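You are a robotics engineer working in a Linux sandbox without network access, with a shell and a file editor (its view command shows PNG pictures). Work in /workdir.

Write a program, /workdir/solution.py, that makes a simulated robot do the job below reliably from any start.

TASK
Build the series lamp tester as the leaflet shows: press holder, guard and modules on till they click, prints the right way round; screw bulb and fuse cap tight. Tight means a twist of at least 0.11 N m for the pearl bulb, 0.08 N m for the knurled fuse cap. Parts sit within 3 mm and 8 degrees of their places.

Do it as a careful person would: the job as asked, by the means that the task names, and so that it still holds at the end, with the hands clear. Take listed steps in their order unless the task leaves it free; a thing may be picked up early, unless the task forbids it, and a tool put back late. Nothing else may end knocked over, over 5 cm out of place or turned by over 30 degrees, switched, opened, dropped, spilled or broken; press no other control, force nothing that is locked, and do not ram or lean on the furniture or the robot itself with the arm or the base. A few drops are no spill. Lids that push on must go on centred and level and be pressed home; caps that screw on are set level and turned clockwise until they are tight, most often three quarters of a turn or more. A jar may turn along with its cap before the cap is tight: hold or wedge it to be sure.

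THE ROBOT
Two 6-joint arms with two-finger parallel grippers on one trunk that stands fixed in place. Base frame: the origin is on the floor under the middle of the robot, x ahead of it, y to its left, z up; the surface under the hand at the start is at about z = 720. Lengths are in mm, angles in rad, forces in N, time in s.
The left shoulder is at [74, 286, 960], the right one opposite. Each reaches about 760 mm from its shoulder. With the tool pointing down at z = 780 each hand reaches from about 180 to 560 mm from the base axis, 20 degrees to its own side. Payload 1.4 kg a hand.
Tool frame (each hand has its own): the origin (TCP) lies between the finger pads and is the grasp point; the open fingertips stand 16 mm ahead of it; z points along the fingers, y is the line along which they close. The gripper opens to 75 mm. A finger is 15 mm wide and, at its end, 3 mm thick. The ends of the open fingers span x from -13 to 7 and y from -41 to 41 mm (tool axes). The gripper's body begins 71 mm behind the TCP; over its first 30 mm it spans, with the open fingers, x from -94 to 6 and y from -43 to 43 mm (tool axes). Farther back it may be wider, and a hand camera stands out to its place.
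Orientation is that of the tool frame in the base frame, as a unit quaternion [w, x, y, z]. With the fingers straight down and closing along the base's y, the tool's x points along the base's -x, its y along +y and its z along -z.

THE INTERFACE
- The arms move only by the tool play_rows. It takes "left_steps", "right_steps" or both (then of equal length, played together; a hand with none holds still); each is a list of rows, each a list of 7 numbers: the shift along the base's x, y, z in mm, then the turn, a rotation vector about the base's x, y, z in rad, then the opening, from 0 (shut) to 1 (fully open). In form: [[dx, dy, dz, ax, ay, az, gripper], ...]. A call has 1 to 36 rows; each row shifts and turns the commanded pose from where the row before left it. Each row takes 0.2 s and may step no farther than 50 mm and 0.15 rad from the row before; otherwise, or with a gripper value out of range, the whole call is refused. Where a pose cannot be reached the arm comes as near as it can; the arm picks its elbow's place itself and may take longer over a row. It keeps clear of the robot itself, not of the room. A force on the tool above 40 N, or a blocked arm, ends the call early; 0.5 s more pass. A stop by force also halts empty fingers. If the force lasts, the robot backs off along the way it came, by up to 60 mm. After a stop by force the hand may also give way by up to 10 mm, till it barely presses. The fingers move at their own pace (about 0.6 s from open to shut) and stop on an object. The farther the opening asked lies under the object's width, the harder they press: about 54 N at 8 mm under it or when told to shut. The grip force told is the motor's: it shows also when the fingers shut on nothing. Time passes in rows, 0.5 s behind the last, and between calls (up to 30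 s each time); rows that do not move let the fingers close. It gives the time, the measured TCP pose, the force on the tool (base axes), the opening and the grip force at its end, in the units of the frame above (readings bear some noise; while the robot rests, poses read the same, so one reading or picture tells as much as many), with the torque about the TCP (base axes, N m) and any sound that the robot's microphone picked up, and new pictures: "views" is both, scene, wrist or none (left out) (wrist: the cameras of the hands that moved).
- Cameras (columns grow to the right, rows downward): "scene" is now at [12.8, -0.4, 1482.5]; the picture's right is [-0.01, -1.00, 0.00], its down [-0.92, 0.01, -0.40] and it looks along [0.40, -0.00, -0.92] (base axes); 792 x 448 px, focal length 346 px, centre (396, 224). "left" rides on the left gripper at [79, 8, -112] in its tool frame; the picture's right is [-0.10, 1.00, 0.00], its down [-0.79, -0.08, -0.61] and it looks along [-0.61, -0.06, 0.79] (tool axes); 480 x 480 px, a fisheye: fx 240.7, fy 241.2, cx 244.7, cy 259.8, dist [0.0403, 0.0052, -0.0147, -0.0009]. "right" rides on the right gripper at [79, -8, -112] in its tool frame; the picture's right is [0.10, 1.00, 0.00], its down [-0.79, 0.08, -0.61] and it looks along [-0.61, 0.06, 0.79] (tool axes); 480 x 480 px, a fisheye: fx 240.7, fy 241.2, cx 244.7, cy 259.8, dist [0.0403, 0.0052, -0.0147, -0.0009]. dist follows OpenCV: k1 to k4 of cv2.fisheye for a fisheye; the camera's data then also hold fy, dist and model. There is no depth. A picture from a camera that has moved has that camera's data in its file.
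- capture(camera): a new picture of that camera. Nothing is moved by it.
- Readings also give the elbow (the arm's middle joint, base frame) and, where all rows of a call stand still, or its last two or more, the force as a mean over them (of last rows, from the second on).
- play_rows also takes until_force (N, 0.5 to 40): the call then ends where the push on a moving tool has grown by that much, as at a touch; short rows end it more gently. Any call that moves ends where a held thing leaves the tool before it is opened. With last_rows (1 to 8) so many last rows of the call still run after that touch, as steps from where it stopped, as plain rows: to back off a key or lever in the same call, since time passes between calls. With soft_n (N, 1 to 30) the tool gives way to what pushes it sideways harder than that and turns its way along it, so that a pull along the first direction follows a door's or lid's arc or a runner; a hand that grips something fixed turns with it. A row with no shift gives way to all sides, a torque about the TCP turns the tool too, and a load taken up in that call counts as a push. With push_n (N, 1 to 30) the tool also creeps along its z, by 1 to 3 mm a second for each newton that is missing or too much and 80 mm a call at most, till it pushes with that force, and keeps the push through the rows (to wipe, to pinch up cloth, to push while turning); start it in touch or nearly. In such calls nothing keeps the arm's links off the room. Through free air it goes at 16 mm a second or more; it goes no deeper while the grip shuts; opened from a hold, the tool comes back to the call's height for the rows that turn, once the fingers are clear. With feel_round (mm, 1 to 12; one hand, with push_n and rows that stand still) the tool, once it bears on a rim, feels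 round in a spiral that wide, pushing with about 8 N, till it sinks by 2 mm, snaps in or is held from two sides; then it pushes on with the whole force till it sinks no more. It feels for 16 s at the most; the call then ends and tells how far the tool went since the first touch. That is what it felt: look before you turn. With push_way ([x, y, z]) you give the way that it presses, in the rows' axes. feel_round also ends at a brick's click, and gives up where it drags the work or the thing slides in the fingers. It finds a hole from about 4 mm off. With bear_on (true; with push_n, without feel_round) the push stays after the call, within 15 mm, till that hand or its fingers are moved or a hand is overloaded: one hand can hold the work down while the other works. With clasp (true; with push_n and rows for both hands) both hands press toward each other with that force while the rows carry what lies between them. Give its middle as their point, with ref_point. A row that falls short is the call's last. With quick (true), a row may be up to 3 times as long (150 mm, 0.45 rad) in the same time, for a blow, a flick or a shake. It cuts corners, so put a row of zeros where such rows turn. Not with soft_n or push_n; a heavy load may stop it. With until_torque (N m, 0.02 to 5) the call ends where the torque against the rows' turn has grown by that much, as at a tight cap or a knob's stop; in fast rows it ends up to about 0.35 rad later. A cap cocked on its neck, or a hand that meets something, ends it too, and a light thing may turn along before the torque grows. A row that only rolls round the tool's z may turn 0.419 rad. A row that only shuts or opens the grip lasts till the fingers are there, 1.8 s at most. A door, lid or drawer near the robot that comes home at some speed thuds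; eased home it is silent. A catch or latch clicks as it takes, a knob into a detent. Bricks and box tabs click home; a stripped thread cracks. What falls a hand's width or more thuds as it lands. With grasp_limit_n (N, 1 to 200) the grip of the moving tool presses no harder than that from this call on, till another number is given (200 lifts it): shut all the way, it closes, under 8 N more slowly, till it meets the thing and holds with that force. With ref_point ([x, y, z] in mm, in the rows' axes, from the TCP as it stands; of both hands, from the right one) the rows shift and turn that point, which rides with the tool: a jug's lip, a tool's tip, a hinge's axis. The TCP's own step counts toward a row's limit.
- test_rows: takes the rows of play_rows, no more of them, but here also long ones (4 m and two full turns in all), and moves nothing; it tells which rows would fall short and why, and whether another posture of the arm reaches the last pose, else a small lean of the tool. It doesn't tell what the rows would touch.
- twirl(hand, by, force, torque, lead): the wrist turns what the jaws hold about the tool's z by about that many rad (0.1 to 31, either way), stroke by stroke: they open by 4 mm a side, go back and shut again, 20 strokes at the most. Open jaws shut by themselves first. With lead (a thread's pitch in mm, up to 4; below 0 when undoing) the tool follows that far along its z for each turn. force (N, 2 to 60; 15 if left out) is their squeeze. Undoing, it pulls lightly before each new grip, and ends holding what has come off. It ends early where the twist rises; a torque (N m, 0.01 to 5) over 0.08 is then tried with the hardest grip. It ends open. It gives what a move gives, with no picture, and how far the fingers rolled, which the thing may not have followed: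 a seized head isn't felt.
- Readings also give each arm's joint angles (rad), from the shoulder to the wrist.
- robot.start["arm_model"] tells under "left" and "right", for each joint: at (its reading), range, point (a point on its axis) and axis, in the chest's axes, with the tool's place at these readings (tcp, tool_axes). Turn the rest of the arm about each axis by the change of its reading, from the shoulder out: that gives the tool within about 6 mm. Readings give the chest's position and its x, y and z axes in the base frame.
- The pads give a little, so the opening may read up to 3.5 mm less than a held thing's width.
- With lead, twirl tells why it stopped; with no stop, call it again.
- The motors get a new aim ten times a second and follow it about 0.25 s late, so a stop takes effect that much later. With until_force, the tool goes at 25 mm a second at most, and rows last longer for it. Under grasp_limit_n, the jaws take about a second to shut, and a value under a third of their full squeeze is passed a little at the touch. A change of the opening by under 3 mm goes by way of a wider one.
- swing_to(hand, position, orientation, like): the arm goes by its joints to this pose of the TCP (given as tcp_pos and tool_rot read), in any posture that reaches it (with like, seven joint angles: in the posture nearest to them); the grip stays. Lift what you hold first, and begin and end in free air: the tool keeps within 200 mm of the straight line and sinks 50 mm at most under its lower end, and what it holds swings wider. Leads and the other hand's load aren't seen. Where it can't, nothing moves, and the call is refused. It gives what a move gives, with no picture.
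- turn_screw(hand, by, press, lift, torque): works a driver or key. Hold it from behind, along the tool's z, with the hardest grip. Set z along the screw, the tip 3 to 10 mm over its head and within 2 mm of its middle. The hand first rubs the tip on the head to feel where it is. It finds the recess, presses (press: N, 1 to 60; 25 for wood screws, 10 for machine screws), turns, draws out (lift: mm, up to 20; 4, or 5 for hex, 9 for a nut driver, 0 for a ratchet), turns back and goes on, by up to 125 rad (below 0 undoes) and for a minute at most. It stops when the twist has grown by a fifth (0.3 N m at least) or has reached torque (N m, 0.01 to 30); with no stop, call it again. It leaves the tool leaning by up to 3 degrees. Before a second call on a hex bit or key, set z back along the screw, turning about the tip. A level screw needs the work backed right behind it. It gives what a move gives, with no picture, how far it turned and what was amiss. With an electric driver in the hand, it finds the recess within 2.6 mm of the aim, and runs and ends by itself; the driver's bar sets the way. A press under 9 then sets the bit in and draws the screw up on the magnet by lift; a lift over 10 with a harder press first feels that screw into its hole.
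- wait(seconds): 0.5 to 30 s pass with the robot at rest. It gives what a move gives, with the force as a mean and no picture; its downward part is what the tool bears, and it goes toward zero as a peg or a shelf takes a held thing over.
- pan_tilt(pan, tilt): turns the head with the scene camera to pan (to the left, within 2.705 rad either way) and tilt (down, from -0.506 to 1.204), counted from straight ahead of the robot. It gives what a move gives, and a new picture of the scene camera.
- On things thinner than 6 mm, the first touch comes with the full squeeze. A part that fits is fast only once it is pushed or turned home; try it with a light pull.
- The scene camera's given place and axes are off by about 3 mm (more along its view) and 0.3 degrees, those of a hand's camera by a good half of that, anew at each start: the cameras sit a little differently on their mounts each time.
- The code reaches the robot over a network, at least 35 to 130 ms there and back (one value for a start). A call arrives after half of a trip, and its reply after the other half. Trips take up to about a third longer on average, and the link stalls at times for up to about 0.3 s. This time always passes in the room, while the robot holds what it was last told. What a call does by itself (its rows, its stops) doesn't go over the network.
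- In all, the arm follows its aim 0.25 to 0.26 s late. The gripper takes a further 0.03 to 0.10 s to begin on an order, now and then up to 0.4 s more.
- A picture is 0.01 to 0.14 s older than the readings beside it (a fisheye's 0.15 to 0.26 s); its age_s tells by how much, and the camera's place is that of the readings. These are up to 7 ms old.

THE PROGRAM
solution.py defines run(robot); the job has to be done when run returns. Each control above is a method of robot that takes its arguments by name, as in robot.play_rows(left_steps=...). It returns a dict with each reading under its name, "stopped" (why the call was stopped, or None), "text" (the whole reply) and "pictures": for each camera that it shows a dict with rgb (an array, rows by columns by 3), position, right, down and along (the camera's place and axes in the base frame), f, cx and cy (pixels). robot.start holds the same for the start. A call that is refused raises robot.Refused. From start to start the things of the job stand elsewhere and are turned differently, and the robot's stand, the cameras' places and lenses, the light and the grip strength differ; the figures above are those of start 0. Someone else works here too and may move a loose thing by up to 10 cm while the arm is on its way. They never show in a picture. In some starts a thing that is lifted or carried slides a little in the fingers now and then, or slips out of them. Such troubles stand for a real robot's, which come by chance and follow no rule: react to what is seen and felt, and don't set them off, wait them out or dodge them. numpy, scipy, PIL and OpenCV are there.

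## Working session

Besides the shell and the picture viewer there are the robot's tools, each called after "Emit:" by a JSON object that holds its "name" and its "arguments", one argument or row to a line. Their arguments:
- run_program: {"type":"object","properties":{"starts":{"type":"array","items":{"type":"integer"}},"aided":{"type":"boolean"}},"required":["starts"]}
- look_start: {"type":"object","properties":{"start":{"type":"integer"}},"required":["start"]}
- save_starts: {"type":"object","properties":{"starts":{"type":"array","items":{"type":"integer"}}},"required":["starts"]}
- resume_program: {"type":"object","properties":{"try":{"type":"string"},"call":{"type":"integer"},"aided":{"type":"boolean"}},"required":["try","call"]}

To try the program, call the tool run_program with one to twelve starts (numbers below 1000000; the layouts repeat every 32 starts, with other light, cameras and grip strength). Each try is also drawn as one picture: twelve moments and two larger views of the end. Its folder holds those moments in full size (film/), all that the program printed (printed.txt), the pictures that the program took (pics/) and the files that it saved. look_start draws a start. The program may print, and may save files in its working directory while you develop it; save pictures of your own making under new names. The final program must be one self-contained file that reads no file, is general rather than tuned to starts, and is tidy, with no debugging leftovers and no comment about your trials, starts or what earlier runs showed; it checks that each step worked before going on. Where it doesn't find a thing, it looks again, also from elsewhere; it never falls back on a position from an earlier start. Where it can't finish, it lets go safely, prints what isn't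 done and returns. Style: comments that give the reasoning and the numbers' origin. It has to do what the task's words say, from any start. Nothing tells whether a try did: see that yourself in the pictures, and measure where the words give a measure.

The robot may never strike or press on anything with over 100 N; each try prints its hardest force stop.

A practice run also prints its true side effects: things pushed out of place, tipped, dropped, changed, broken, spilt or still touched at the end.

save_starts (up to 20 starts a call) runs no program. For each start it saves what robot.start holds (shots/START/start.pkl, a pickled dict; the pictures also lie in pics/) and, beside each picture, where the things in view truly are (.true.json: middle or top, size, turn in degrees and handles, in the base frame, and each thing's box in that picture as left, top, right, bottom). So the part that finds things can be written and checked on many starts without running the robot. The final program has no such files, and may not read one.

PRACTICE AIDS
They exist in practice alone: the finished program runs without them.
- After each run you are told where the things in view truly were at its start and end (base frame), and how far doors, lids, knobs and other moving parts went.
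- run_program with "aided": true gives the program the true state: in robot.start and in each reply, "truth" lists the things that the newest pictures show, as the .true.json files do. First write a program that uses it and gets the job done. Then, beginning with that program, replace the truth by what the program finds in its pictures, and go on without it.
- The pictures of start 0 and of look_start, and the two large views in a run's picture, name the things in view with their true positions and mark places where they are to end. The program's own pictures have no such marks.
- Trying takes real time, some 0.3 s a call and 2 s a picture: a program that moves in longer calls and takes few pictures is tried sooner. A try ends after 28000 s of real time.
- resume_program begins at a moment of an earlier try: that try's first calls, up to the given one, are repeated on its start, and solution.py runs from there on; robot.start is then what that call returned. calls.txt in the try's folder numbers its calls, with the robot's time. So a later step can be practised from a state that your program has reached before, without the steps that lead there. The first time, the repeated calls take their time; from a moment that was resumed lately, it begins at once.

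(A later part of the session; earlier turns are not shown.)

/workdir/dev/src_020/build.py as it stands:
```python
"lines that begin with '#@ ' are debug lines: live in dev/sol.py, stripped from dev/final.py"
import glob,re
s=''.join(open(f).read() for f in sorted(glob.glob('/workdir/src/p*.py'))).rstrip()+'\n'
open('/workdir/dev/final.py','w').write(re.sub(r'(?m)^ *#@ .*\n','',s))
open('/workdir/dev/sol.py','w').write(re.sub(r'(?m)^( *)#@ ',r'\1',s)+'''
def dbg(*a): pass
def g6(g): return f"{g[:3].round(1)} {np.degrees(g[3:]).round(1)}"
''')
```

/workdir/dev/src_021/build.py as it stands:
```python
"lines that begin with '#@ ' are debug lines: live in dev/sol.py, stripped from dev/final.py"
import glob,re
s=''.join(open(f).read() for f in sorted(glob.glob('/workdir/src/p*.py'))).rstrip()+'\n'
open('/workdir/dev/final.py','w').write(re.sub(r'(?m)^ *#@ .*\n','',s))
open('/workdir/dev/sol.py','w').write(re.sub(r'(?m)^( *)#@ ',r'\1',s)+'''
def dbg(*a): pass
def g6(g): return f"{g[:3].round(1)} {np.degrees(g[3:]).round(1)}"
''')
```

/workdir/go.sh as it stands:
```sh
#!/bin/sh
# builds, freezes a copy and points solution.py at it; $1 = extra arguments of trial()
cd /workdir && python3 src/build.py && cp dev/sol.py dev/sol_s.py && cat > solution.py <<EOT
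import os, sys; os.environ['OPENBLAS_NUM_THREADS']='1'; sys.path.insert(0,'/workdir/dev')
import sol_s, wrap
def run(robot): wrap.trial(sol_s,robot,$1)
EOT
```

View /workdir/runs/021_start206/film.png

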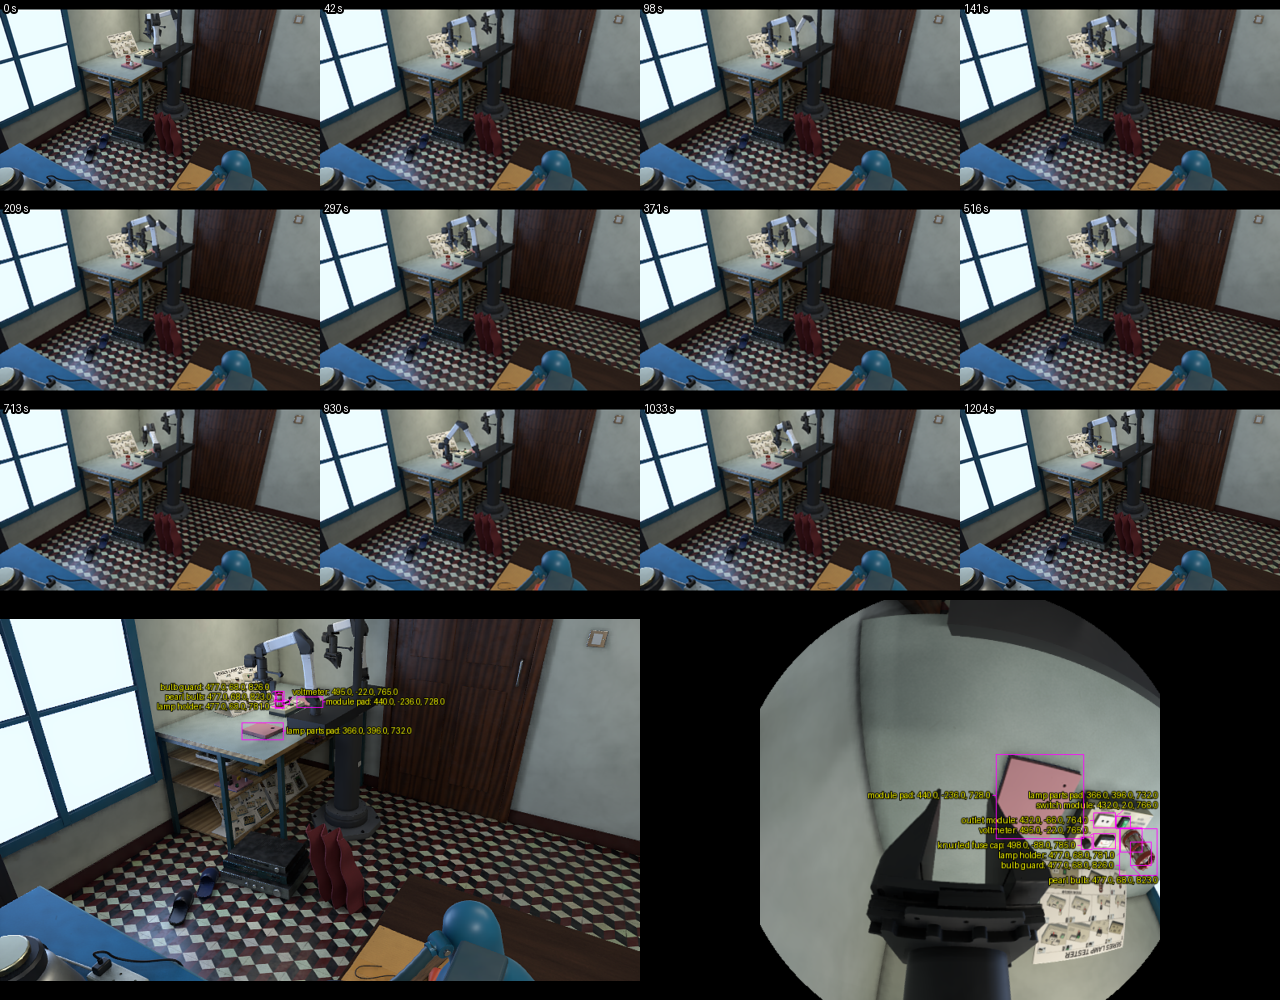

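```bash
cd /workdir/runs/021_start206; ls pics | grep png | tr '\n' ' '; echo; awk 'NR>=125 && NR<=300 {printf "%s:%s ", $1, $2}' calls.txt
```

```text
000_left.png 000_right.png 000_scene.png 002_left.png 004_right.png 008_left.png 011_left.png 013_left.png 016_left.png 020_right.png 022_right.png 025_right.png 027_right.png 032_right.png 036_right.png 041_right.png 052_right.png 056_right.png 061_right.png 067_right.png 072_right.png 079_right.png 082_right.png 085_right.png 088_right.png 093_right.png 100_right.png 106_right.png 108_right.png 111_right.png 120_right.png 122_right.png 125_right.png 130_right.png 137_right.png 143_right.png 150_right.png 154_right.png 160_right.png 170_right.png 172_right.png 175_right.png 181_right.png 188_right.png 191_right.png 197_right.png 201_right.png 210_right.png 215_right.png 217_right.png 222_right.png 229_right.png 234_right.png 238_right.png 244_right.png 248_right.png 252_right.png 253_right.png 260_right.png 262_right.png 266_right.png 273_right.png 278_right.png 282_right.png 283_right.png 289_left.png 291_left.png 293_left.png 295_left.png 298_right.png 300_right.png 303_right.png 305_right.png 308_right.png 315_right.png 320_right.png 324_right.png 327_right.png 335_right.png 338_left.png 341_left.png 346_left.png 348_left.png 358_left.png 361_right.png 415_right.png 418_left.png 421_left.png 427_left.png 428_left.png 430_left.png 436_left.png 438_left.png 441_left.png 446_left.png 452_left.png 459_left.png 461_left.png 506_left.png 508_left.png 511_left.png 517_left.png 519_left.png 525_left.png 
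125:306.8 126:307.6 127:310.9 128:314.0 129:317.0 130:320.0 131:320.8 132:322.4 133:323.7 134:325.5 135:327.3 136:329.1 137:330.9 138:332.2 139:333.8 140:334.6 141:338.9 142:339.7 143:342.3 144:344.1 145:344.9 146:348.0 147:349.2 148:350.5 149:356.0 150:356.8 151:358.5 152:361.6 153:364.6 154:367.6 155:370.6 156:371.4 157:375.0 158:378.1 159:378.9 160:382.4 161:385.6 162:388.6 163:391.6 164:392.5 165:394.2 166:397.2 167:400.2 168:401.1 169:403.4 170:404.4 171:405.4 172:408.4 173:411.4 174:414.4 175:417.6 176:418.4 177:421.9 178:424.9 179:427.9 180:431.0 181:431.8 182:435.4 183:436.2 184:437.9 185:440.9 186:443.9 187:444.7 188:447.0 189:448.1 190:451.1 191:454.1 192:457.1 193:460.1 194:460.9 195:464.5 196:467.5 197:470.5 198:471.4 199:473.1 200:476.1 201:479.1 202:479.9 203:482.2 204:483.2 205:486.3 206:489.3 207:490.1 208:493.6 209:496.6 210:499.6 211:500.5 212:502.1 213:505.2 214:508.2 215:509.0 216:509.8 217:512.1 218:513.2 219:516.2 220:519.2 221:522.2 222:523.1 223:526.6 224:527.4 225:529.1 226:532.1 227:535.1 228:535.9 229:538.2 230:539.2 231:542.3 232:545.3 233:548.3 234:549.1 235:552.6 236:555.6 237:558.7 238:561.7 239:562.5 240:564.2 241:567.2 242:570.2 243:571.0 244:571.9 245:574.2 246:575.2 247:579.9 248:582.0 249:582.8 250:585.5 251:586.3 252:589.1 253:590.0 254:592.4 255:593.2 256:596.7 257:598.7 258:599.5 259:602.2 260:603.0 261:605.9 262:606.7 263:609.2 264:610.0 265:613.7 266:631.6 267:632.4 268:634.1 269:637.1 270:640.1 271:643.2 272:646.2 273:647.0 274:650.5 275:653.5 276:656.5 277:659.5 278:660.4 279:663.9 280:666.9 281:669.9 282:670.7 283:674.2 284:675.0 285:676.7 286:679.7 287:682.8 288:684.0 289:685.8 290:687.0 291:688.6 292:689.5 293:695.6 294:700.3 295:701.1 296:704.2 297:705.9 298:706.7 299:708.1 300:709.1 
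```

```bash
cd /workdir/dev; cat > w1.py <<'EOF'
import cv2,numpy as np,sys
run=sys.argv[1]; ims=[]
for n in sys.argv[2:]:
    im=cv2.imread(f'/workdir/runs/{run}/pics/{n}.png'); c=im[180:290,190:300]
    c=cv2.resize((255*(c/255.)**.7).astype(np.uint8),None,fx=2.9,fy=2.9,interpolation=cv2.INTER_CUBIC); cv2.putText(c,n,(4,16),0,.55,(0,0,255),1); ims.append(c)
while len(ims)%4: ims.append(0*ims[0])
cv2.imwrite('/workdir/v/a.png',np.vstack([np.hstack(ims[i:i+4]) for i in range(0,len(ims),4)]))
EOF
python3 w1.py 021_start206 122_right 125_right 137_right 143_right 150_right 154_right 181_right 191_right 210_right 217_right 320_right 324_right
```

```text
(no output)
```

View /workdir/v/a.png

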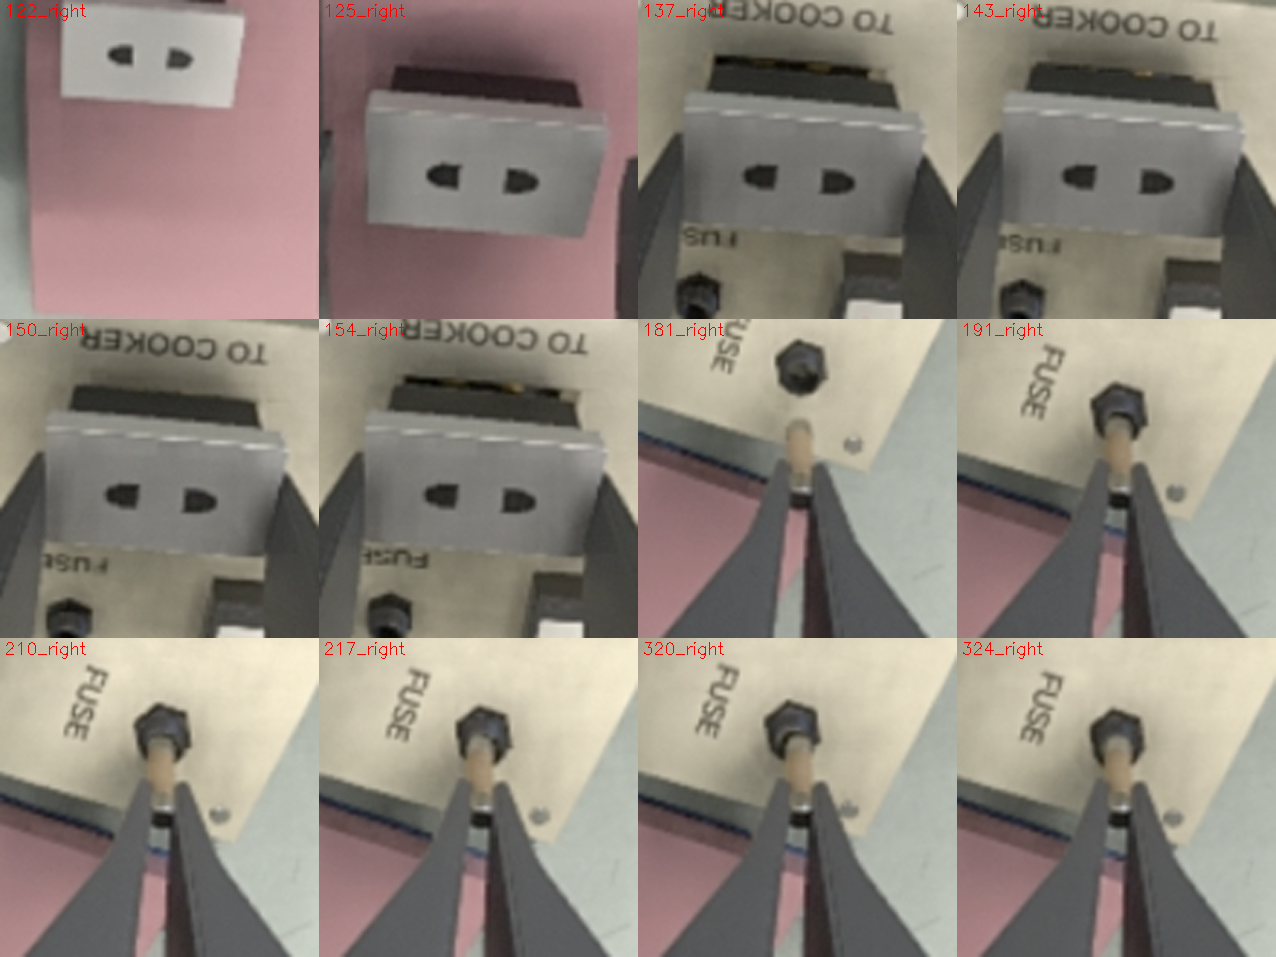

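```bash
cd /workdir; ./go.sh "cheat=True,only='34',tries=4"
```

```text
(no output)
```

Emit:
{"name": "run_program", "arguments": {
  "starts": [206,238,205,209,211,213,219,222],
  "aided": true
}}

```text
start 206: the program ran to its end; ended at 355 s after 137 calls; force stops 0; side effects: none; picture: runs/022_start206/film.png
truly, at the start (base frame, mm): voltmeter middle [327.0, -81.0, 737.0], turned 69.0 degrees; switch module middle [487.0, -193.0, 754.0], turned -93.0 degrees; outlet module middle [393.0, -273.0, 751.0], turned -93.0 degrees; knurled fuse cap middle [578.0, 36.0, 731.0], turned 86.0 degrees; lamp holder middle [324.0, 439.0, 773.0], turned -94.0 degrees; pearl bulb middle [340.0, 210.0, 757.0], turned 160.0 degrees; bulb guard middle [411.0, 393.0, 794.0], turned -94.0 degrees; module pad middle [440.0, -236.0, 728.0], turned -93.0 degrees; tester case middle [465.0, 0.0, 750.0], turned -90.0 degrees; lamp parts pad middle [366.0, 396.0, 732.0], turned -94.0 degrees
truly, at the end (base frame, mm): voltmeter middle [327.0, -81.0, 737.0], turned 69.0 degrees; switch module middle [487.0, -193.0, 754.0], turned -93.0 degrees; outlet module middle [393.0, -273.0, 751.0], turned -93.0 degrees; knurled fuse cap middle [498.0, -88.0, 785.0], turned 125.0 degrees; lamp holder middle [324.0, 439.0, 773.0], turned -94.0 degrees; pearl bulb middle [340.0, 210.0, 757.0], turned 160.0 degrees; bulb guard middle [411.0, 393.0, 794.0], turned -94.0 degrees; lamp parts pad middle [366.0, 396.0, 732.0], turned -94.0 degrees; module pad middle [440.0, -236.0, 728.0], turned -93.0 degrees
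fitted 2

start 238: the program ran to its end; ended at 359 s after 137 calls; force stops 0; side effects: none; picture: runs/022_start238/film.png
truly, at the start (base frame, mm): beige fuse middle [385.0, -183.0, 739.0], turned -93.0 degrees; voltmeter middle [327.0, -81.0, 737.0], turned 69.0 degrees; switch module middle [487.0, -193.0, 754.0], turned -93.0 degrees; outlet module middle [393.0, -273.0, 751.0], turned -93.0 degrees; knurled fuse cap middle [578.0, 36.0, 731.0], turned 86.0 degrees; lamp holder middle [324.0, 439.0, 773.0], turned -94.0 degrees; pearl bulb middle [340.0, 210.0, 757.0], turned 160.0 degrees; bulb guard middle [411.0, 393.0, 794.0], turned -94.0 degrees; lamp parts pad middle [366.0, 396.0, 732.0], turned -94.0 degrees; module pad middle [440.0, -236.0, 728.0], turned -93.0 degrees; tester case middle [465.0, 0.0, 750.0], turned -90.0 degrees
truly, at the end (base frame, mm): voltmeter middle [327.0, -81.0, 737.0], turned 69.0 degrees; switch module middle [487.0, -193.0, 754.0], turned -93.0 degrees; outlet module middle [393.0, -273.0, 751.0], turned -93.0 degrees; knurled fuse cap middle [498.0, -88.0, 785.0], turned 94.0 degrees; lamp holder middle [324.0, 439.0, 773.0], turned -94.0 degrees; pearl bulb middle [340.0, 210.0, 757.0], turned 160.0 degrees; bulb guard middle [411.0, 393.0, 794.0], turned -94.0 degrees; lamp parts pad middle [366.0, 396.0, 732.0], turned -94.0 degrees; module pad middle [440.0, -236.0, 728.0], turned -93.0 degrees
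fitted 2

start 205: the program ran to its end; ended at 377 s after 142 calls; force stops 0; side effects: none; picture: runs/022_start205/film.png
truly, at the start (base frame, mm): beige fuse middle [471.0, -276.0, 739.0], turned -96.0 degrees; voltmeter middle [643.0, -130.0, 737.0], turned 93.0 degrees; switch module middle [573.0, -291.0, 754.0], turned -96.0 degrees; outlet module middle [475.0, -367.0, 751.0], turned -96.0 degrees; knurled fuse cap middle [378.0, -248.0, 731.0], turned -19.0 degrees; lamp holder middle [477.0, 253.0, 773.0], turned -73.0 degrees; pearl bulb middle [645.0, -47.0, 757.0], turned -175.0 degrees; bulb guard middle [574.0, 242.0, 794.0], turned -73.0 degrees; module pad middle [524.0, -331.0, 728.0], turned -96.0 degrees; tester case middle [515.0, -100.0, 750.0], turned -90.0 degrees; lamp parts pad middle [531.0, 228.0, 732.0], turned -73.0 degrees
truly, at the end (base frame, mm): beige fuse middle [548.0, -188.0, 774.0], turned 120.0 degrees; switch module middle [573.0, -291.0, 754.0], turned -96.0 degrees; outlet module middle [475.0, -367.0, 751.0], turned -96.0 degrees; knurled fuse cap middle [548.0, -188.0, 785.0], turned -99.0 degrees; lamp holder middle [477.0, 253.0, 773.0], turned -73.0 degrees; pearl bulb middle [645.0, -47.0, 757.0], turned -175.0 degrees; bulb guard middle [574.0, 242.0, 794.0], turned -73.0 degrees; module pad middle [524.0, -331.0, 728.0], turned -96.0 degrees; lamp parts pad middle [531.0, 228.0, 732.0], turned -73.0 degrees; tester case middle [515.0, -100.0, 750.0], turned -90.0 degrees
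fitted 2

start 209: the program ran to its end; ended at 609 s after 258 calls; force stops 0; side effects: none; picture: runs/022_start209/film.png
truly, at the start (base frame, mm): beige fuse middle [393.0, -192.0, 739.0], turned -81.0 degrees; voltmeter middle [513.0, -259.0, 753.0], turned -81.0 degrees; switch module middle [495.0, -180.0, 754.0], turned -81.0 degrees; outlet module middle [420.0, -279.0, 751.0], turned -81.0 degrees; lamp holder middle [409.0, 433.0, 773.0], turned -93.0 degrees; pearl bulb middle [486.0, 229.0, 757.0], turned -139.0 degrees; bulb guard middle [497.0, 388.0, 794.0], turned -93.0 degrees; module pad middle [458.0, -232.0, 728.0], turned -81.0 degrees; tester case middle [465.0, 0.0, 750.0], turned -90.0 degrees; lamp parts pad middle [452.0, 391.0, 732.0], turned -93.0 degrees; lamp tester leaflet middle [757.0, -110.0, 853.0], turned -85.0 degrees
truly, at the end (base frame, mm): beige fuse middle [499.0, -88.0, 774.0], turned 22.0 degrees; voltmeter middle [513.0, -259.0, 753.0], turned -80.0 degrees; switch module middle [495.0, -180.0, 754.0], turned -80.0 degrees; outlet module middle [420.0, -279.0, 751.0], turned -80.0 degrees; knurled fuse cap middle [560.0, 47.0, 731.0], turned -169.0 degrees; lamp holder middle [409.0, 433.0, 773.0], turned -93.0 degrees; pearl bulb middle [486.0, 229.0, 757.0], turned -139.0 degrees; bulb guard middle [497.0, 388.0, 794.0], turned -93.0 degrees; lamp parts pad middle [452.0, 391.0, 732.0], turned -93.0 degrees; module pad middle [458.0, -232.0, 728.0], turned -80.0 degrees
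fitted 1

start 211: the program ran to its end; ended at 342 s after 130 calls; force stops 0; side effects: none; picture: runs/022_start211/film.png
truly, at the start (base frame, mm): beige fuse middle [439.0, -134.0, 739.0], turned -112.0 degrees; voltmeter middle [317.0, -114.0, 737.0], turned 81.0 degrees; switch module middle [533.0, -177.0, 754.0], turned -112.0 degrees; outlet module middle [418.0, -222.0, 751.0], turned -112.0 degrees; knurled fuse cap middle [570.0, 98.0, 731.0], turned 36.0 degrees; lamp holder middle [410.0, 457.0, 773.0], turned -84.0 degrees; pearl bulb middle [436.0, 284.0, 757.0], turned -120.0 degrees; bulb guard middle [503.0, 426.0, 794.0], turned -84.0 degrees; module pad middle [475.0, -202.0, 728.0], turned -112.0 degrees; lamp parts pad middle [458.0, 421.0, 732.0], turned -84.0 degrees; tester case middle [465.0, 50.0, 750.0], turned -90.0 degrees
truly, at the end (base frame, mm): voltmeter middle [317.0, -114.0, 737.0], turned 81.0 degrees; switch module middle [533.0, -177.0, 754.0], turned -112.0 degrees; outlet module middle [418.0, -222.0, 751.0], turned -112.0 degrees; knurled fuse cap middle [498.0, -38.0, 785.0], turned 51.0 degrees; lamp holder middle [410.0, 457.0, 773.0], turned -84.0 degrees; pearl bulb middle [436.0, 284.0, 757.0], turned -120.0 degrees; bulb guard middle [503.0, 426.0, 794.0], turned -84.0 degrees; lamp parts pad middle [458.0, 421.0, 732.0], turned -84.0 degrees; module pad middle [474.0, -202.0, 728.0], turned -112.0 degrees; tester case middle [465.0, 50.0, 750.0], turned -90.0 degrees
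fitted 2

start 213: the program ran to its end; ended at 299 s after 116 calls; force stops 0; side effects: none; picture: runs/022_start213/film.png
truly, at the start (base frame, mm): beige fuse middle [389.0, -119.0, 739.0], turned -97.0 degrees; voltmeter middle [620.0, -6.0, 737.0], turned -63.0 degrees; switch module middle [490.0, -136.0, 754.0], turned -97.0 degrees; outlet module middle [391.0, -209.0, 751.0], turned -97.0 degrees; knurled fuse cap middle [369.0, 123.0, 731.0], turned 10.0 degrees; lamp holder middle [335.0, 460.0, 773.0], turned -63.0 degrees; pearl bulb middle [453.0, 274.0, 757.0], turned -115.0 degrees; bulb guard middle [433.0, 465.0, 794.0], turned -63.0 degrees; lamp parts pad middle [393.0, 445.0, 732.0], turned -63.0 degrees; module pad middle [440.0, -175.0, 728.0], turned -97.0 degrees; tester case middle [465.0, 50.0, 750.0], turned -90.0 degrees
truly, at the end (base frame, mm): beige fuse middle [499.0, -38.0, 774.0], turned 27.0 degrees; voltmeter middle [620.0, -6.0, 737.0], turned -63.0 degrees; switch module middle [490.0, -136.0, 754.0], turned -97.0 degrees; outlet module middle [391.0, -210.0, 751.0], turned -97.0 degrees; knurled fuse cap middle [498.0, -38.0, 785.0], turned -5.0 degrees; lamp holder middle [335.0, 460.0, 773.0], turned -63.0 degrees; pearl bulb middle [453.0, 274.0, 757.0], turned -115.0 degrees; bulb guard middle [433.0, 465.0, 794.0], turned -63.0 degrees; lamp parts pad middle [393.0, 445.0, 732.0], turned -63.0 degrees; module pad middle [440.0, -175.0, 728.0], turned -97.0 degrees; tester case middle [465.0, 50.0, 750.0], turned -90.0 degrees
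fitted 2

start 219: the program ran to its end; ended at 372 s after 148 calls; force stops 0; side effects: none; picture: runs/022_start219/film.png
truly, at the start (base frame, mm): beige fuse middle [464.0, -280.0, 739.0], turned -96.0 degrees; voltmeter middle [367.0, -241.0, 737.0], turned 5.0 degrees; switch module middle [566.0, -296.0, 754.0], turned -96.0 degrees; outlet module middle [467.0, -371.0, 751.0], turned -96.0 degrees; knurled fuse cap middle [664.0, -136.0, 731.0], turned 113.0 degrees; lamp holder middle [411.0, 315.0, 773.0], turned -106.0 degrees; pearl bulb middle [645.0, -11.0, 757.0], turned 63.0 degrees; bulb guard middle [486.0, 251.0, 794.0], turned -106.0 degrees; lamp parts pad middle [443.0, 264.0, 732.0], turned -106.0 degrees; module pad middle [516.0, -336.0, 728.0], turned -96.0 degrees
truly, at the end (base frame, mm): beige fuse middle [547.0, -189.0, 774.0], turned 118.0 degrees; voltmeter middle [367.0, -241.0, 737.0], turned 5.0 degrees; switch module middle [565.0, -296.0, 754.0], turned -96.0 degrees; outlet module middle [467.0, -371.0, 751.0], turned -96.0 degrees; knurled fuse cap middle [547.0, -188.0, 785.0], turned 14.0 degrees; lamp holder middle [411.0, 315.0, 773.0], turned -106.0 degrees; pearl bulb middle [645.0, -11.0, 757.0], turned 63.0 degrees; bulb guard middle [486.0, 251.0, 794.0], turned -106.0 degrees; lamp parts pad middle [443.0, 264.0, 732.0], turned -106.0 degrees; module pad middle [516.0, -336.0, 728.0], turned -96.0 degrees; tester case middle [515.0, -100.0, 750.0], turned -90.0 degrees
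fitted 2

start 222: the program ran to its end; ended at 306 s after 118 calls; force stops 0; side effects: none; picture: runs/022_start222/film.png
truly, at the start (base frame, mm): beige fuse middle [418.0, -234.0, 739.0], turned -92.0 degrees; voltmeter middle [610.0, -44.0, 737.0], turned -174.0 degrees; switch module middle [521.0, -243.0, 754.0], turned -92.0 degrees; outlet module middle [429.0, -325.0, 751.0], turned -92.0 degrees; knurled fuse cap middle [349.0, -208.0, 731.0], turned 21.0 degrees; lamp holder middle [469.0, 399.0, 773.0], turned -123.0 degrees; pearl bulb middle [500.0, 121.0, 757.0], turned -31.0 degrees; bulb guard middle [522.0, 316.0, 794.0], turned -123.0 degrees; module pad middle [475.0, -286.0, 728.0], turned -92.0 degrees; tester case middle [465.0, -50.0, 750.0], turned -90.0 degrees; lamp parts pad middle [485.0, 341.0, 732.0], turned -123.0 degrees
truly, at the end (base frame, mm): beige fuse middle [498.0, -138.0, 774.0], turned -47.0 degrees; voltmeter middle [610.0, -44.0, 737.0], turned -174.0 degrees; switch module middle [520.0, -242.0, 754.0], turned -92.0 degrees; outlet module middle [428.0, -325.0, 751.0], turned -92.0 degrees; knurled fuse cap middle [498.0, -138.0, 785.0], turned -85.0 degrees; lamp holder middle [469.0, 399.0, 773.0], turned -123.0 degrees; pearl bulb middle [500.0, 121.0, 757.0], turned -31.0 degrees; bulb guard middle [522.0, 316.0, 794.0], turned -123.0 degrees; lamp parts pad middle [485.0, 341.0, 732.0], turned -123.0 degrees; module pad middle [474.0, -286.0, 728.0], turned -92.0 degrees; tester case middle [465.0, -50.0, 750.0], turned -90.0 degrees
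fitted 2
```

```bash
cd /workdir; grep -v "in hand\|stroke" runs/022_start209/dbg.txt | cut -c1-170 | awk '/FITTED fuse$/,0' | head -40; for s in 206 238 205 209 211 213 219 222; do echo == $s; grep -E "offset|STUCK|went|check" runs/022_start$s/dbg.txt | uniq | cut -c1-120 | sed 's/ t[0-9]* / /; s/yaw [-0-9]* //' | awk '{ if ($2=="offset") {last=$0} else { if (last) print last; last=""; print } }' | head -16; done
```

```text
FITTED fuse
197 t452 close fuse cap 0.03 | err [ 1.5 -0.4 -0.3] yaw 79 tilt 0/0
TROUBLE the fuse cap is not where it was
215 t488 survey guard 0.90 | err [ 0. -0.  0.] yaw 0 tilt 0/0
215 t488 survey lamp holder 0.90 | err [0. 0. 0.] yaw 0 tilt 0/0
215 t488 survey bulb 0.90 | err [-0.  0.  0.] yaw 0 tilt 0/0
215 t488 survey voltmeter 0.90 | err [-0.  0.  0.] yaw 0 tilt 0/0
215 t488 survey outlet 0.90 | err [0. 0. 0.] yaw 0 tilt 0/0
215 t488 survey switch 0.90 | err [0. 0. 0.] yaw 0 tilt 0/0
215 t488 survey fuse cap 0.90 | err [-0. -0.  0.] yaw 0 tilt 0/0
217 t503 close fuse cap 0.02 | err [ 1.3 -0.7 -0.5] yaw 79 tilt 0/0
TROUBLE the fuse cap is not where it was
235 t540 survey guard 0.90 | err [ 0. -0.  0.] yaw 0 tilt 0/0
235 t540 survey lamp holder 0.90 | err [0. 0. 0.] yaw 0 tilt 0/0
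235 t540 survey bulb 0.90 | err [0. 0. 0.] yaw 0 tilt 0/0
235 t540 survey voltmeter 0.90 | err [0. 0. 0.] yaw 0 tilt 0/0
235 t540 survey outlet 0.90 | err [0. 0. 0.] yaw 0 tilt 0/0
235 t540 survey switch 0.90 | err [-0.  0.  0.] yaw 0 tilt 0/0
235 t540 survey fuse cap 0.90 | err [-0.  0.  0.] yaw 0 tilt 0/0
237 t554 close fuse cap 0.01 | err [ 1.5 -0.9 -0.3] yaw 79 tilt 0/0
TROUBLE the fuse cap is not where it was
255 t590 survey guard 0.90 | err [0. 0. 0.] yaw 0 tilt 0/0
255 t590 survey lamp holder 0.90 | err [0. 0. 0.] yaw 0 tilt 0/0
255 t590 survey bulb 0.90 | err [0. 0. 0.] yaw 0 tilt 0/0
255 t590 survey voltmeter 0.90 | err [ 0. -0.  0.] yaw 0 tilt 0/0
255 t590 survey outlet 0.90 | err [ 0. -0.  0.] yaw 0 tilt 0/0
255 t590 survey switch 0.90 | err [ 0. -0.  0.] yaw 0 tilt 0/0
255 t590 survey fuse cap 0.90 | err [-0.  0.  0.] yaw 0 tilt 0/0
257 t604 close fuse cap 0.01 | err [ 1.4 -0.7 -0.4] yaw 79 tilt 0/0
TROUBLE the fuse cap is not where it was
GIVEN UP fuse cap
not done: voltmeter, switch, outlet, fuse cap, lamp holder, bulb, guard
DONE 1 sim 609.4 wall 757 cpu 64 MB 273
== 206
53 offset fuse [-0.6 -0.1 24.7] [-0.2  0.1  0.2] | true [-1.  1. 24.] tilt 0
54 went  [ 0.5 -0.6 12.1] [-0.  -0.3  0.1] 
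55 went  [-0.3 -0.3  0.2] [-0.1 -0.1  0.1] 
60 check fuse 0.56/50 merit 0.62 [-0.7 -0.3  1.1] [ 0.  -0.1  0.1] | true [0. 0. 0.] tilt 0
79 offset fuse cap [-0.4 -0.5 17.5] [ 0.2  0.1 -0. ] | true [-1.  0. 18.] tilt 1
80 went  [ 1.  -0.4  8.2] [-0.2 -0.1  0. ] 
81 went  [-0.  -0.8  3.4] [ 0.1 -0.2 -0. ] 
82 went  [-0.1 -0.4  3.4] [-0.1  0.1  0. ] 
87 check fuse cap 0.70/37 merit 0.71 [-0.1 -0.1  4.5] [ 0. -0. -0.] | true [0. 0. 5.] tilt 0
90 check fuse cap 0.84/32 merit 0.71 [0.2 0.  5. ] [ 0.  0. -0.] | true [0. 0. 5.] tilt 0
136 check fuse cap 0.94/32 merit 0.72 [ 0.1 -0.1  0.1] [0. 0. 0.] | true [0. 0. 0.] tilt 0
== 238
52 offset fuse [ 0.3 -0.2 23.5] [0.1 0.1 0.1] | true [ 0.  0. 23.] tilt 1
53 went  [-0.4  0.2 11.6] [ 0.2 -0.4 -0.1] 
54 went  [-0.3 -0.6 -0.4] [ 0.2 -0.3 -0.1] 
58 check fuse 0.74/50 merit 0.68 [ 0.  -0.   1.3] [ 0.  0. -0.] | true [0. 0. 0.] tilt 0
79 offset fuse cap [ 0.5 -0.2 19.8] [-0.   0.3 -0. ] | true [ 0.  0. 20.] tilt 0
80 went  [ 1.  -1.1  7.5] [-0.5 -0.3 -0.1] 
81 went  [-0.6 -1.   3.8] [-0.1 -0.1 -0. ] 
82 went  [-0.8 -1.   4. ] [-0.4 -0.1  0.3] 
83 went  [-0.9 -0.8  3.4] [-0.3  0.2  0.4] 
87 check fuse cap 0.74/35 merit 0.65 [-0.1 -0.1  4.3] [ 0. -0. -0.] | true [0. 0. 5.] tilt 0
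90 check fuse cap 0.75/32 merit 0.72 [ 0.2 -0.   4.6] [-0.  0.  0.] | true [0. 0. 5.] tilt 0
136 check fuse cap 0.94/32 merit 0.72 [ 0.1 -0.1  0. ] [ 0.  0. -0.] | true [0. 0. 0.] tilt 0
== 205
55 offset fuse [-0.6 -0.2 24.9] [-0.1 -0.   0.2] | true [-1.  2. 25.] tilt 0
56 went  [ 1.  -0.7 21. ] [ 0.4 -0.3 -0.1] 
57 went  [-1.4 -1.2 14.4] [-0.5  0.5  0. ] 
58 went  [ 0.4 -1.3 -0.6] [-0.1  0.1 -0.1] 
62 check fuse 0.69/50 merit 0.60 [-0.6 -0.1  1.2] [ 0.  -0.1  0.1] | true [0. 0. 0.] tilt 0
84 offset fuse cap [ 0.5  0.1 18.4] [-0.1  0.1  0. ] | true [ 0.  0. 18.] tilt 0
85 went  [-0.2 -1.1  6.1] [ 0.1 -0.2  0. ] 
86 went  [0.3 0.3 4.2] [-0.2 -0.1  0.2] 
87 went  [ 0.1 -0.1  4.1] [-0.1 -0.3 -0.1] 
93 check fuse cap 0.81/27 merit 0.66 [-0.  -0.   4.8] [ 0. -0.  0.] | true [0. 0. 5.] tilt 0
95 check fuse cap 0.77/31 merit 0.74 [ 0.1 -0.   4.5] [-0.  0. -0.] | true [0. 0. 5.] tilt 0
141 check fuse cap 0.91/32 merit 0.76 [ 0.1 -0.1  0. ] [ 0.  0. -0.] | true [0. 0. 0.] tilt 0
== 209
38 offset fuse [ 0.2  0.6 24.6] [-0.2  0.2  0.4] | true [ 1.  1. 24.] tilt 0
39 went  [ 1.4  0.4 21.6] [ 0.2 -0.4 -0.1] 
40 went  [ 0.4  1.3 22.1] [ 0.1 -0.2  0.3] 
41 went  [ 0.3  1.4 21.8] [ 0.1 -0.2  0. ] 
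42 STUCK fuse [-0.2  1.1 21.9] [ 0.3 -0.7 -0.3] | true [ 2.  1. 22.] tilt 1
61 offset fuse [ 0.5  0.1 25. ] [-0.2  0.6  0.3] | true [ 1.  0. 24.] tilt 1
62 went  [ 0.9  1.4 22.2] [-0.1 -0.6 -0.1] 
63 went  [ 0.6  0.9 22.3] [-0.  -0.2  0.1] 
64 went  [ 0.6  1.5 22. ] [-0.1 -0.   0.1] 
65 STUCK fuse [-0.2  0.9 21.6] [ 0.1 -0.5 -0.3] | true [ 2.  1. 22.] tilt 0
77 offset fuse [-0.2 -0.4 24.7] [ 0.2 -0.4 -0.6] | true [ 0.  1. 25.] tilt 0
78 went  [ 1.   1.3 21.6] [ 0.3 -0.7 -0.2] 
79 went  [ 0.9  1.3 22.5] [ 0.  -0.1  0. ] 
80 went  [ 0.5  1.3 21.9] [ 0.2 -0.2  0.2] 
81 STUCK fuse [ 0.9  0.4 21.8] [ 0.3 -0.4 -0.1] | true [ 2.  2. 22.] tilt 0
112 offset fuse [-0.7 -0.8 24.5] [ 0.2 -0.4 -0.6] | true [ 2. -2. 25.] tilt 0
== 211
43 offset fuse [ 0.3 -0.1 22.7] [-0.  -0.1  0. ] | true [ 0.  1. 22.] tilt 0
44 went  [-1.  -0.1 11.5] [ 0.2 -0.2  0. ] 
45 went  [-0.1 -0.9 -0.1] [ 0.2 -0.4 -0. ] 
49 check fuse 0.83/50 merit 0.38 [-0.2 -0.2  2.4] [ 0. -0. -0.] | true [0. 0. 0.] tilt 0
51 check fuse 0.88/50 merit 0.52 [-0.3 -0.3  0.9] [ 0. -0. -0.] | true [0. 0. 0.] tilt 0
73 offset fuse cap [ 1.3  1.2 18.6] [0.1 0.  0.2] | true [ 1.  1. 19.] tilt 0
74 went  [-0.  -0.2  6.5] [-0.1 -0.2 -0.1] 
75 went  [-0.5 -1.4  3.9] [-0.2 -0.  -0.1] 
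76 went  [0.5 0.3 4. ] [ 0.2 -0.5 -0.2] 
80 check fuse cap 0.79/34 merit 0.70 [-0.  -0.1  4.6] [ 0. -0. -0.] | true [0. 0. 5.] tilt 0
83 check fuse cap 0.74/31 merit 0.69 [0.2 0.  4.8] [-0.  0.  0.] | true [0. 0. 5.] tilt 0
129 check fuse cap 0.94/32 merit 0.73 [ 0.2 -0.1  0.1] [ 0.  0. -0.] | true [0. 0. 0.] tilt 0
== 213
40 offset fuse [ 0.2  0.5 24.6] [-0.  -0.1  0.3] | true [ 0.  1. 23.] tilt 0
41 went  [-0.   0.4 11.1] [-0.1  0.1 -0. ] 
42 went  [-0.1  0.2  0.4] [-0.1  0.  -0.2] 
46 check fuse 0.98/50 merit 0.41 [-0.2 -0.2  3.1] [ 0. -0. -0.] | true [0. 0. 0.] tilt 0
48 check fuse 1.00/50 merit 0.53 [-0.1 -0.2  1. ] [ 0. -0. -0.] | true [0. 0. 0.] tilt 0
60 offset fuse cap [-0.9  0.3 18.4] [ 0.1  0.3 -0. ] | true [-1.  1. 17.] tilt 1
61 went  [-0.2  0.4  5. ] [ 0.  -0.3 -0. ] 
62 went  [ 0.3 -0.   4.6] [0.2 0.  0.2] 
63 went  [-0.8  0.3  4.8] [-0.1  0.1  0.4] 
67 check fuse cap 0.81/27 merit 0.72 [-0.   0.   4.9] [-0. -0. -0.] | true [0. 0. 5.] tilt 0
69 check fuse cap 0.81/31 merit 0.74 [ 0.2 -0.   4.7] [ 0.  0. -0.] | true [0. 0. 5.] tilt 0
115 check fuse cap 0.94/32 merit 0.74 [ 0.1 -0.1  0. ] [ 0.  0. -0.] | true [0. 0. 0.] tilt 0
== 219
50 offset fuse [ 0.2  0.5 25.6] [0.  0.  0.1] | true [ 0.  2. 25.] tilt 0
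51 went  [ 2.8  1.1 21.5] [ 0.3 -0.9 -0.1] 
52 went  [ 1.9  0.4 22. ] [ 0.1 -0.4 -0. ] 
53 went  [ 1.6  0.3 21.8] [ 0.1 -0.2 -0.1] 
54 STUCK fuse [ 2.6  0.3 22.8] [ 0.2 -0.2 -0.2] | true [ 2.  2. 22.] tilt 1
61 offset fuse [ 0.9 -0.5 23.9] [-0.1  0.  -0.2] | true [ 0.  2. 24.] tilt 0
62 went  [ 1.  -0.1 20.9] [ 0.3 -0.3 -0.2] 
63 went  [ 1.  -0.6 21.7] [ 0.  -0.1 -0.3] 
64 went  [ 1.1 -1.1 21.3] [-0.1 -0.2 -0.3] 
65 STUCK fuse [ 1.2 -0.  21.8] [ 0.2 -0.1 -0.3] | true [ 1.  2. 22.] tilt 0
70 offset fuse [-0.3  0.9 23.4] [-0.3  0.2 -0. ] | true [-1.  2. 24.] tilt 0
71 went  [ 0.4 -1.2 12.3] [-0.1 -0.  -0.1] 
72 went  [-0.3  0.6 -0.7] [-0.1 -0.4  0.1] 
76 check fuse 0.58/50 merit 0.60 [-0.4 -0.1  1.1] [ 0. -0.  0.] | true [0. 1. 0.] tilt 0
91 offset fuse cap [-0.   0.1 19.7] [-0.2 -0.2 -0. ] | true [ 0.  1. 20.] tilt 0
92 went  [-0.6  0.1  5.7] [-0.2 -0.3 -0. ] 
== 222
40 offset fuse [-0.1 -0.  22.9] [-0.1  0.1  0.2] | true [ 0.  0. 23.] tilt 0
41 went  [-0.4 -0.1 15.1] [ 0.2 -0.1 -0. ] 
42 went  [-0.7 -0.3 -1.1] [ 0.2 -0.1 -0.1] 
46 check fuse 0.66/50 merit 0.55 [ 0.2  0.1 -0.7] [-0.  0.  0.] | true [ 0. -1.  0.] tilt 0
61 offset fuse cap [-0.2 -1.3 20.2] [-0.1  0.   0. ] | true [ 0. -1. 20.] tilt 1
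62 went  [1.9 1.4 6.3] [-0.1 -0.3  0. ] 
63 went  [ 2.6 -0.4  6. ] [ 0.2 -0.3 -0.1] 
64 went  [2.3 0.  6.3] [ 0.2 -0.6 -0. ] 
65 went  [0.3 0.2 6.1] [ 0.  -0.4 -0.2] 
69 check fuse cap 0.88/26 merit 0.73 [-0.1 -0.1  4.6] [ 0. -0.  0.] | true [0. 0. 5.] tilt 0
71 check fuse cap 0.77/30 merit 0.69 [ 0.1 -0.   4.6] [-0.  0. -0.] | true [0. 0. 5.] tilt 0
117 check fuse cap 0.97/31 merit 0.74 [ 0.  -0.1 -0. ] [ 0.  0. -0.] | true [0. 0. 0.] tilt 0
```

```bash
cd /workdir; awk '/FITTED fuse$/{exit} {print}' runs/022_start209/dbg.txt | grep -v "survey" | uniq | cut -c1-150 | head -90
```

```text
25 t53 close fuse 0.34 | err [ 0.3 -0.3 -0.2] yaw -9 tilt 0/0
28 t58 at fuse 1.00/50 moved [-0.1  0.4  0. ] [-0. -0. -0.] arm off [ 0.2  0.1 -0.3] [-0.1 -0.3  0.1] | err [ 0.3  0.2 -0.2] yaw -9 tilt 0/0
29 t60 width  right 4.6 tilt 0 
30 t61 to  True [498. -87. 758.] [0. 0. 1.] 
32 t68 in hand  1.00/50 [-0.5  0.3  0.2] [-0. -0. -0.] 
32 t68 offset fuse [-1.8  1.6 45.5] [ 0.3  0.7 -0.3] | true [ 0.  2. 45.] yaw 114 tilt 1
38 t82 in hand  1.00/50 [-0.2  0.1  0.1] [-0. -0. -0.] 
38 t82 offset fuse [ 0.2  0.6 24.6] [-0.2  0.2  0.4] | true [ 1.  1. 24.] yaw 114 tilt 0
39 t84 went  [ 1.4  0.4 21.6] [ 0.2 -0.4 -0.1] 
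40 t86 went  [ 0.4  1.3 22.1] [ 0.1 -0.2  0.3] 
41 t90 went  [ 0.3  1.4 21.8] [ 0.1 -0.2  0. ] 
42 t90 in hand  1.00/50 [ 0.  -0.2 -0.1] [-0. -0. -0.] 
42 t90 STUCK fuse [-0.2  1.1 21.9] [ 0.3 -0.7 -0.3] | true [ 2.  1. 22.] yaw 114 tilt 1
50 t107 in hand  1.00/50 [0.1 0.4 0.1] [-0.  0.  0.] 
50 t107 offset fuse [ 0.2  1.4 25.1] [-0.2  0.5  0.4] | true [ 1.  1. 25.] yaw 114 tilt 1
52 t111 in hand  1.00/50 [-0.1 -0.3 -0.1] [ 0. -0. -0.] 
52 t111 offset fuse [-1.1 -0.1 22.9] [ 0.2 -0.4 -0.4] | true [ 1.  0. 23.] yaw 114 tilt 0
55 t118 in hand  1.00/50 [ 0.2  0.1 -0. ] [-0.  0.  0.] 
55 t118 offset fuse [ 1.7  0.2 25.9] [-0.1  0.5  0.5] | true [ 2.  0. 26.] yaw 114 tilt 1
57 t123 in hand  1.00/50 [-0.2 -0.1  0. ] [ 0. -0. -0.] 
57 t123 offset fuse [-1.  -1.1 22.5] [ 0.2 -0.4 -0.6] | true [ 1. -1. 23.] yaw 113 tilt 0
61 t133 in hand  1.00/50 [-0.   0.2  0.1] [-0.  0.  0.] 
61 t133 offset fuse [ 0.5  0.1 25. ] [-0.2  0.6  0.3] | true [ 1.  0. 24.] yaw 114 tilt 1
62 t134 went  [ 0.9  1.4 22.2] [-0.1 -0.6 -0.1] 
63 t137 went  [ 0.6  0.9 22.3] [-0.  -0.2  0.1] 
64 t140 went  [ 0.6  1.5 22. ] [-0.1 -0.   0.1] 
65 t141 in hand  1.00/50 [-0.3  0.1  0.1] [ 0.  0. -0.] 
65 t141 STUCK fuse [-0.2  0.9 21.6] [ 0.1 -0.5 -0.3] | true [ 2.  1. 22.] yaw 114 tilt 0
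72 t155 in hand  1.00/50 [ 0.4 -0.1 -0.2] [-0.  0.  0.] 
72 t155 offset fuse [ 1.4 -0.2 25.6] [-0.2  0.6  0.6] | true [ 1.  1. 25.] yaw 114 tilt 1
77 t168 in hand  1.00/50 [-0.2  0.   0.1] [ 0. -0. -0.] 
77 t168 offset fuse [-0.2 -0.4 24.7] [ 0.2 -0.4 -0.6] | true [ 0.  1. 25.] yaw 113 tilt 0
78 t170 went  [ 1.   1.3 21.6] [ 0.3 -0.7 -0.2] 
79 t173 went  [ 0.9  1.3 22.5] [ 0.  -0.1  0. ] 
80 t176 went  [ 0.5  1.3 21.9] [ 0.2 -0.2  0.2] 
81 t177 in hand  1.00/50 [ 0.1 -0.3 -0.2] [-0.1 -0.  -0. ] 
81 t177 STUCK fuse [ 0.9  0.4 21.8] [ 0.3 -0.4 -0.1] | true [ 2.  2. 22.] yaw 114 tilt 0
89 t194 in hand  1.00/50 [0.1 0.4 0.1] [-0.  0.  0.] 
89 t194 offset fuse [-2.6  3.1 25.5] [-0.2  0.1  0.2] | true [ 0.  2. 25.] yaw 114 tilt 1
94 t207 in hand  1.00/50 [-0.2 -0.4 -0.1] [ 0. -0. -0.] 
94 t207 offset fuse [ 1.5 -1.2 24.3] [-0.4  0.4  0.4] | true [ 3. -2. 23.] yaw 113 tilt 0
99 t220 in hand  1.00/50 [0.2 0.2 0. ] [-0.  0.  0.] 
99 t220 offset fuse [-2.2  1.3 23.7] [ 0.2 -0.3 -0.2] | true [ 0.  0. 23.] yaw 113 tilt 0
104 t233 in hand  1.00/50 [ 0.  -0.2 -0.1] [ 0. -0. -0.] 
104 t233 offset fuse [-1.2  0.5 25.3] [0.2 0.1 0.1] | true [ 2.  0. 26.] yaw 114 tilt 1
109 t246 in hand  1.00/50 [-0.3  0.   0.1] [ 0. -0. -0.] 
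109 t246 offset fuse [ 2.9 -0.4 27.9] [-0.3  0.3  0.6] | true [ 4. -1. 27.] yaw 113 tilt 0
112 t253 in hand  1.00/50 [ 0.3  0.  -0.1] [-0.  0.  0.] 
112 t253 offset fuse [-0.7 -0.8 24.5] [ 0.2 -0.4 -0.6] | true [ 2. -2. 25.] yaw 113 tilt 0
113 t255 went  [ 2.1  0.5 21.2] [ 0.6 -1.  -0.3] 
114 t258 went  [ 2.   1.2 22.1] [ 0.2 -0.5 -0.1] 
115 t261 went  [ 1.8  1.3 21.9] [ 0.3 -0.4 -0.1] 
116 t262 in hand  1.00/50 [-0.4 -0.1  0.1] [ 0. -0. -0.] 
116 t262 STUCK fuse [ 3.6  1.1 23.1] [ 0.1 -0.   0.5] | true [ 5.  0. 22.] yaw 113 tilt 0
124 t279 in hand  1.00/50 [ 0.4 -0.  -0.1] [-0.  0.  0.] 
124 t279 offset fuse [ 0.4 -2.2 21.8] [ 0.2 -0.3 -0.3] | true [ 0.  0. 23.] yaw 113 tilt 0
129 t292 in hand  1.00/50 [0.1 0.3 0.1] [-0.  0.  0.] 
129 t292 offset fuse [ 0.9  1.1 26.5] [ 0.2 -0.3  0.1] | true [ 1.  3. 28.] yaw 113 tilt 0
130 t294 went  [ 0.6  1.1 20.1] [ 0.3 -0.4  0.1] 
131 t297 went  [ 0.8  1.  20.6] [ 0.1 -0.   0.3] 
132 t300 went  [ 0.3  1.2 20.1] [ 0.2 -0.1  0.3] 
133 t301 in hand  1.00/50 [-0.1 -0.3 -0.1] [-0. -0. -0.] 
133 t301 STUCK fuse [ 0.9  1.  20.7] [ 0.3 -0.2  0.3] | true [ 1.  3. 22.] yaw 113 tilt 0
139 t312 in hand  1.00/50 [-0.   0.4  0.2] [-0.  0.  0.] 
139 t312 offset fuse [-3.2  5.  26.1] [ 0.1 -0.   0. ] | true [ 0.  3. 26.] yaw 113 tilt 0
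144 t325 in hand  1.00/50 [-0.2 -0.4 -0.1] [ 0. -0. -0.] 
144 t325 offset fuse [-0.2  1.  24.7] [0.  0.6 0.5] | true [ 2. -1. 24.] yaw 113 tilt 1
145 t326 went  [ 2.   1.8 22.3] [ 0.2 -0.6 -0.1] 
146 t329 went  [ 0.9  2.2 22.9] [ 0.2 -0.3 -0. ] 
147 t332 went  [ 1.1  1.8 22.5] [ 0.2 -0.3 -0. ] 
148 t333 in hand  1.00/50 [-0.2 -0.3 -0.1] [-0. -0. -0.] 
148 t333 STUCK fuse [-0.1  1.8 22. ] [ 0.5 -0.8 -0.5] | true [ 4.  0. 22.] yaw 112 tilt 1
TROUBLE the fuse does not go into its mouth
169 t376 to  True [498. -86. 758.] [0. 0. 1.] 
171 t390 in hand  1.00/50 [0.3 0.6 0.2] [-0.  0.  0.] 
171 t390 offset fuse [-2.6  1.  45.6] [0.1 0.8 0.1] | true [-1.  1. 45.] yaw 112 tilt 1
174 t396 in hand  1.00/50 [ 0.  -0.3 -0.1] [ 0. -0. -0.] 
174 t396 offset fuse [-2.2  0.6 23.4] [-0.   0.   0.1] | true [ 0.  1. 23.] yaw 113 tilt 1
179 t409 in hand  1.00/50 [ 0.2 -0.1 -0.1] [0. 0. 0.] 
179 t409 offset fuse [ 1.7  0.1 25.1] [-0.2  0.4  0.5] | true [ 2.  1. 24.] yaw 113 tilt 1
183 t419 in hand  1.00/50 [0.  0.2 0.1] [-0.  0.  0.] 
183 t419 offset fuse [-1.1  0.2 24.6] [ 0.2 -0.3 -0.5] | true [ 0.  1. 24.] yaw 112 tilt 1
188 t432 in hand  1.00/50 [-0.  -0.3 -0.1] [ 0. -0. -0.] 
188 t432 offset fuse [-0.1 -0.3 24.2] [-0.2  0.6  0.5] | true [ 0.  1. 23.] yaw 112 tilt 1
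189 t434 went  [ 0.   0.4 12.8] [-0.1 -0.   0.1] 
190 t435 went  [-0.  -0.   0.6] [-0.1 -0.3 -0. ] 
194 t440 check fuse 0.82/50 merit 0.51 [-0.2 -0.1  0.9] [ 0. -0. -0.] | true [1. 0. 0.] yaw 112 tilt 0
```

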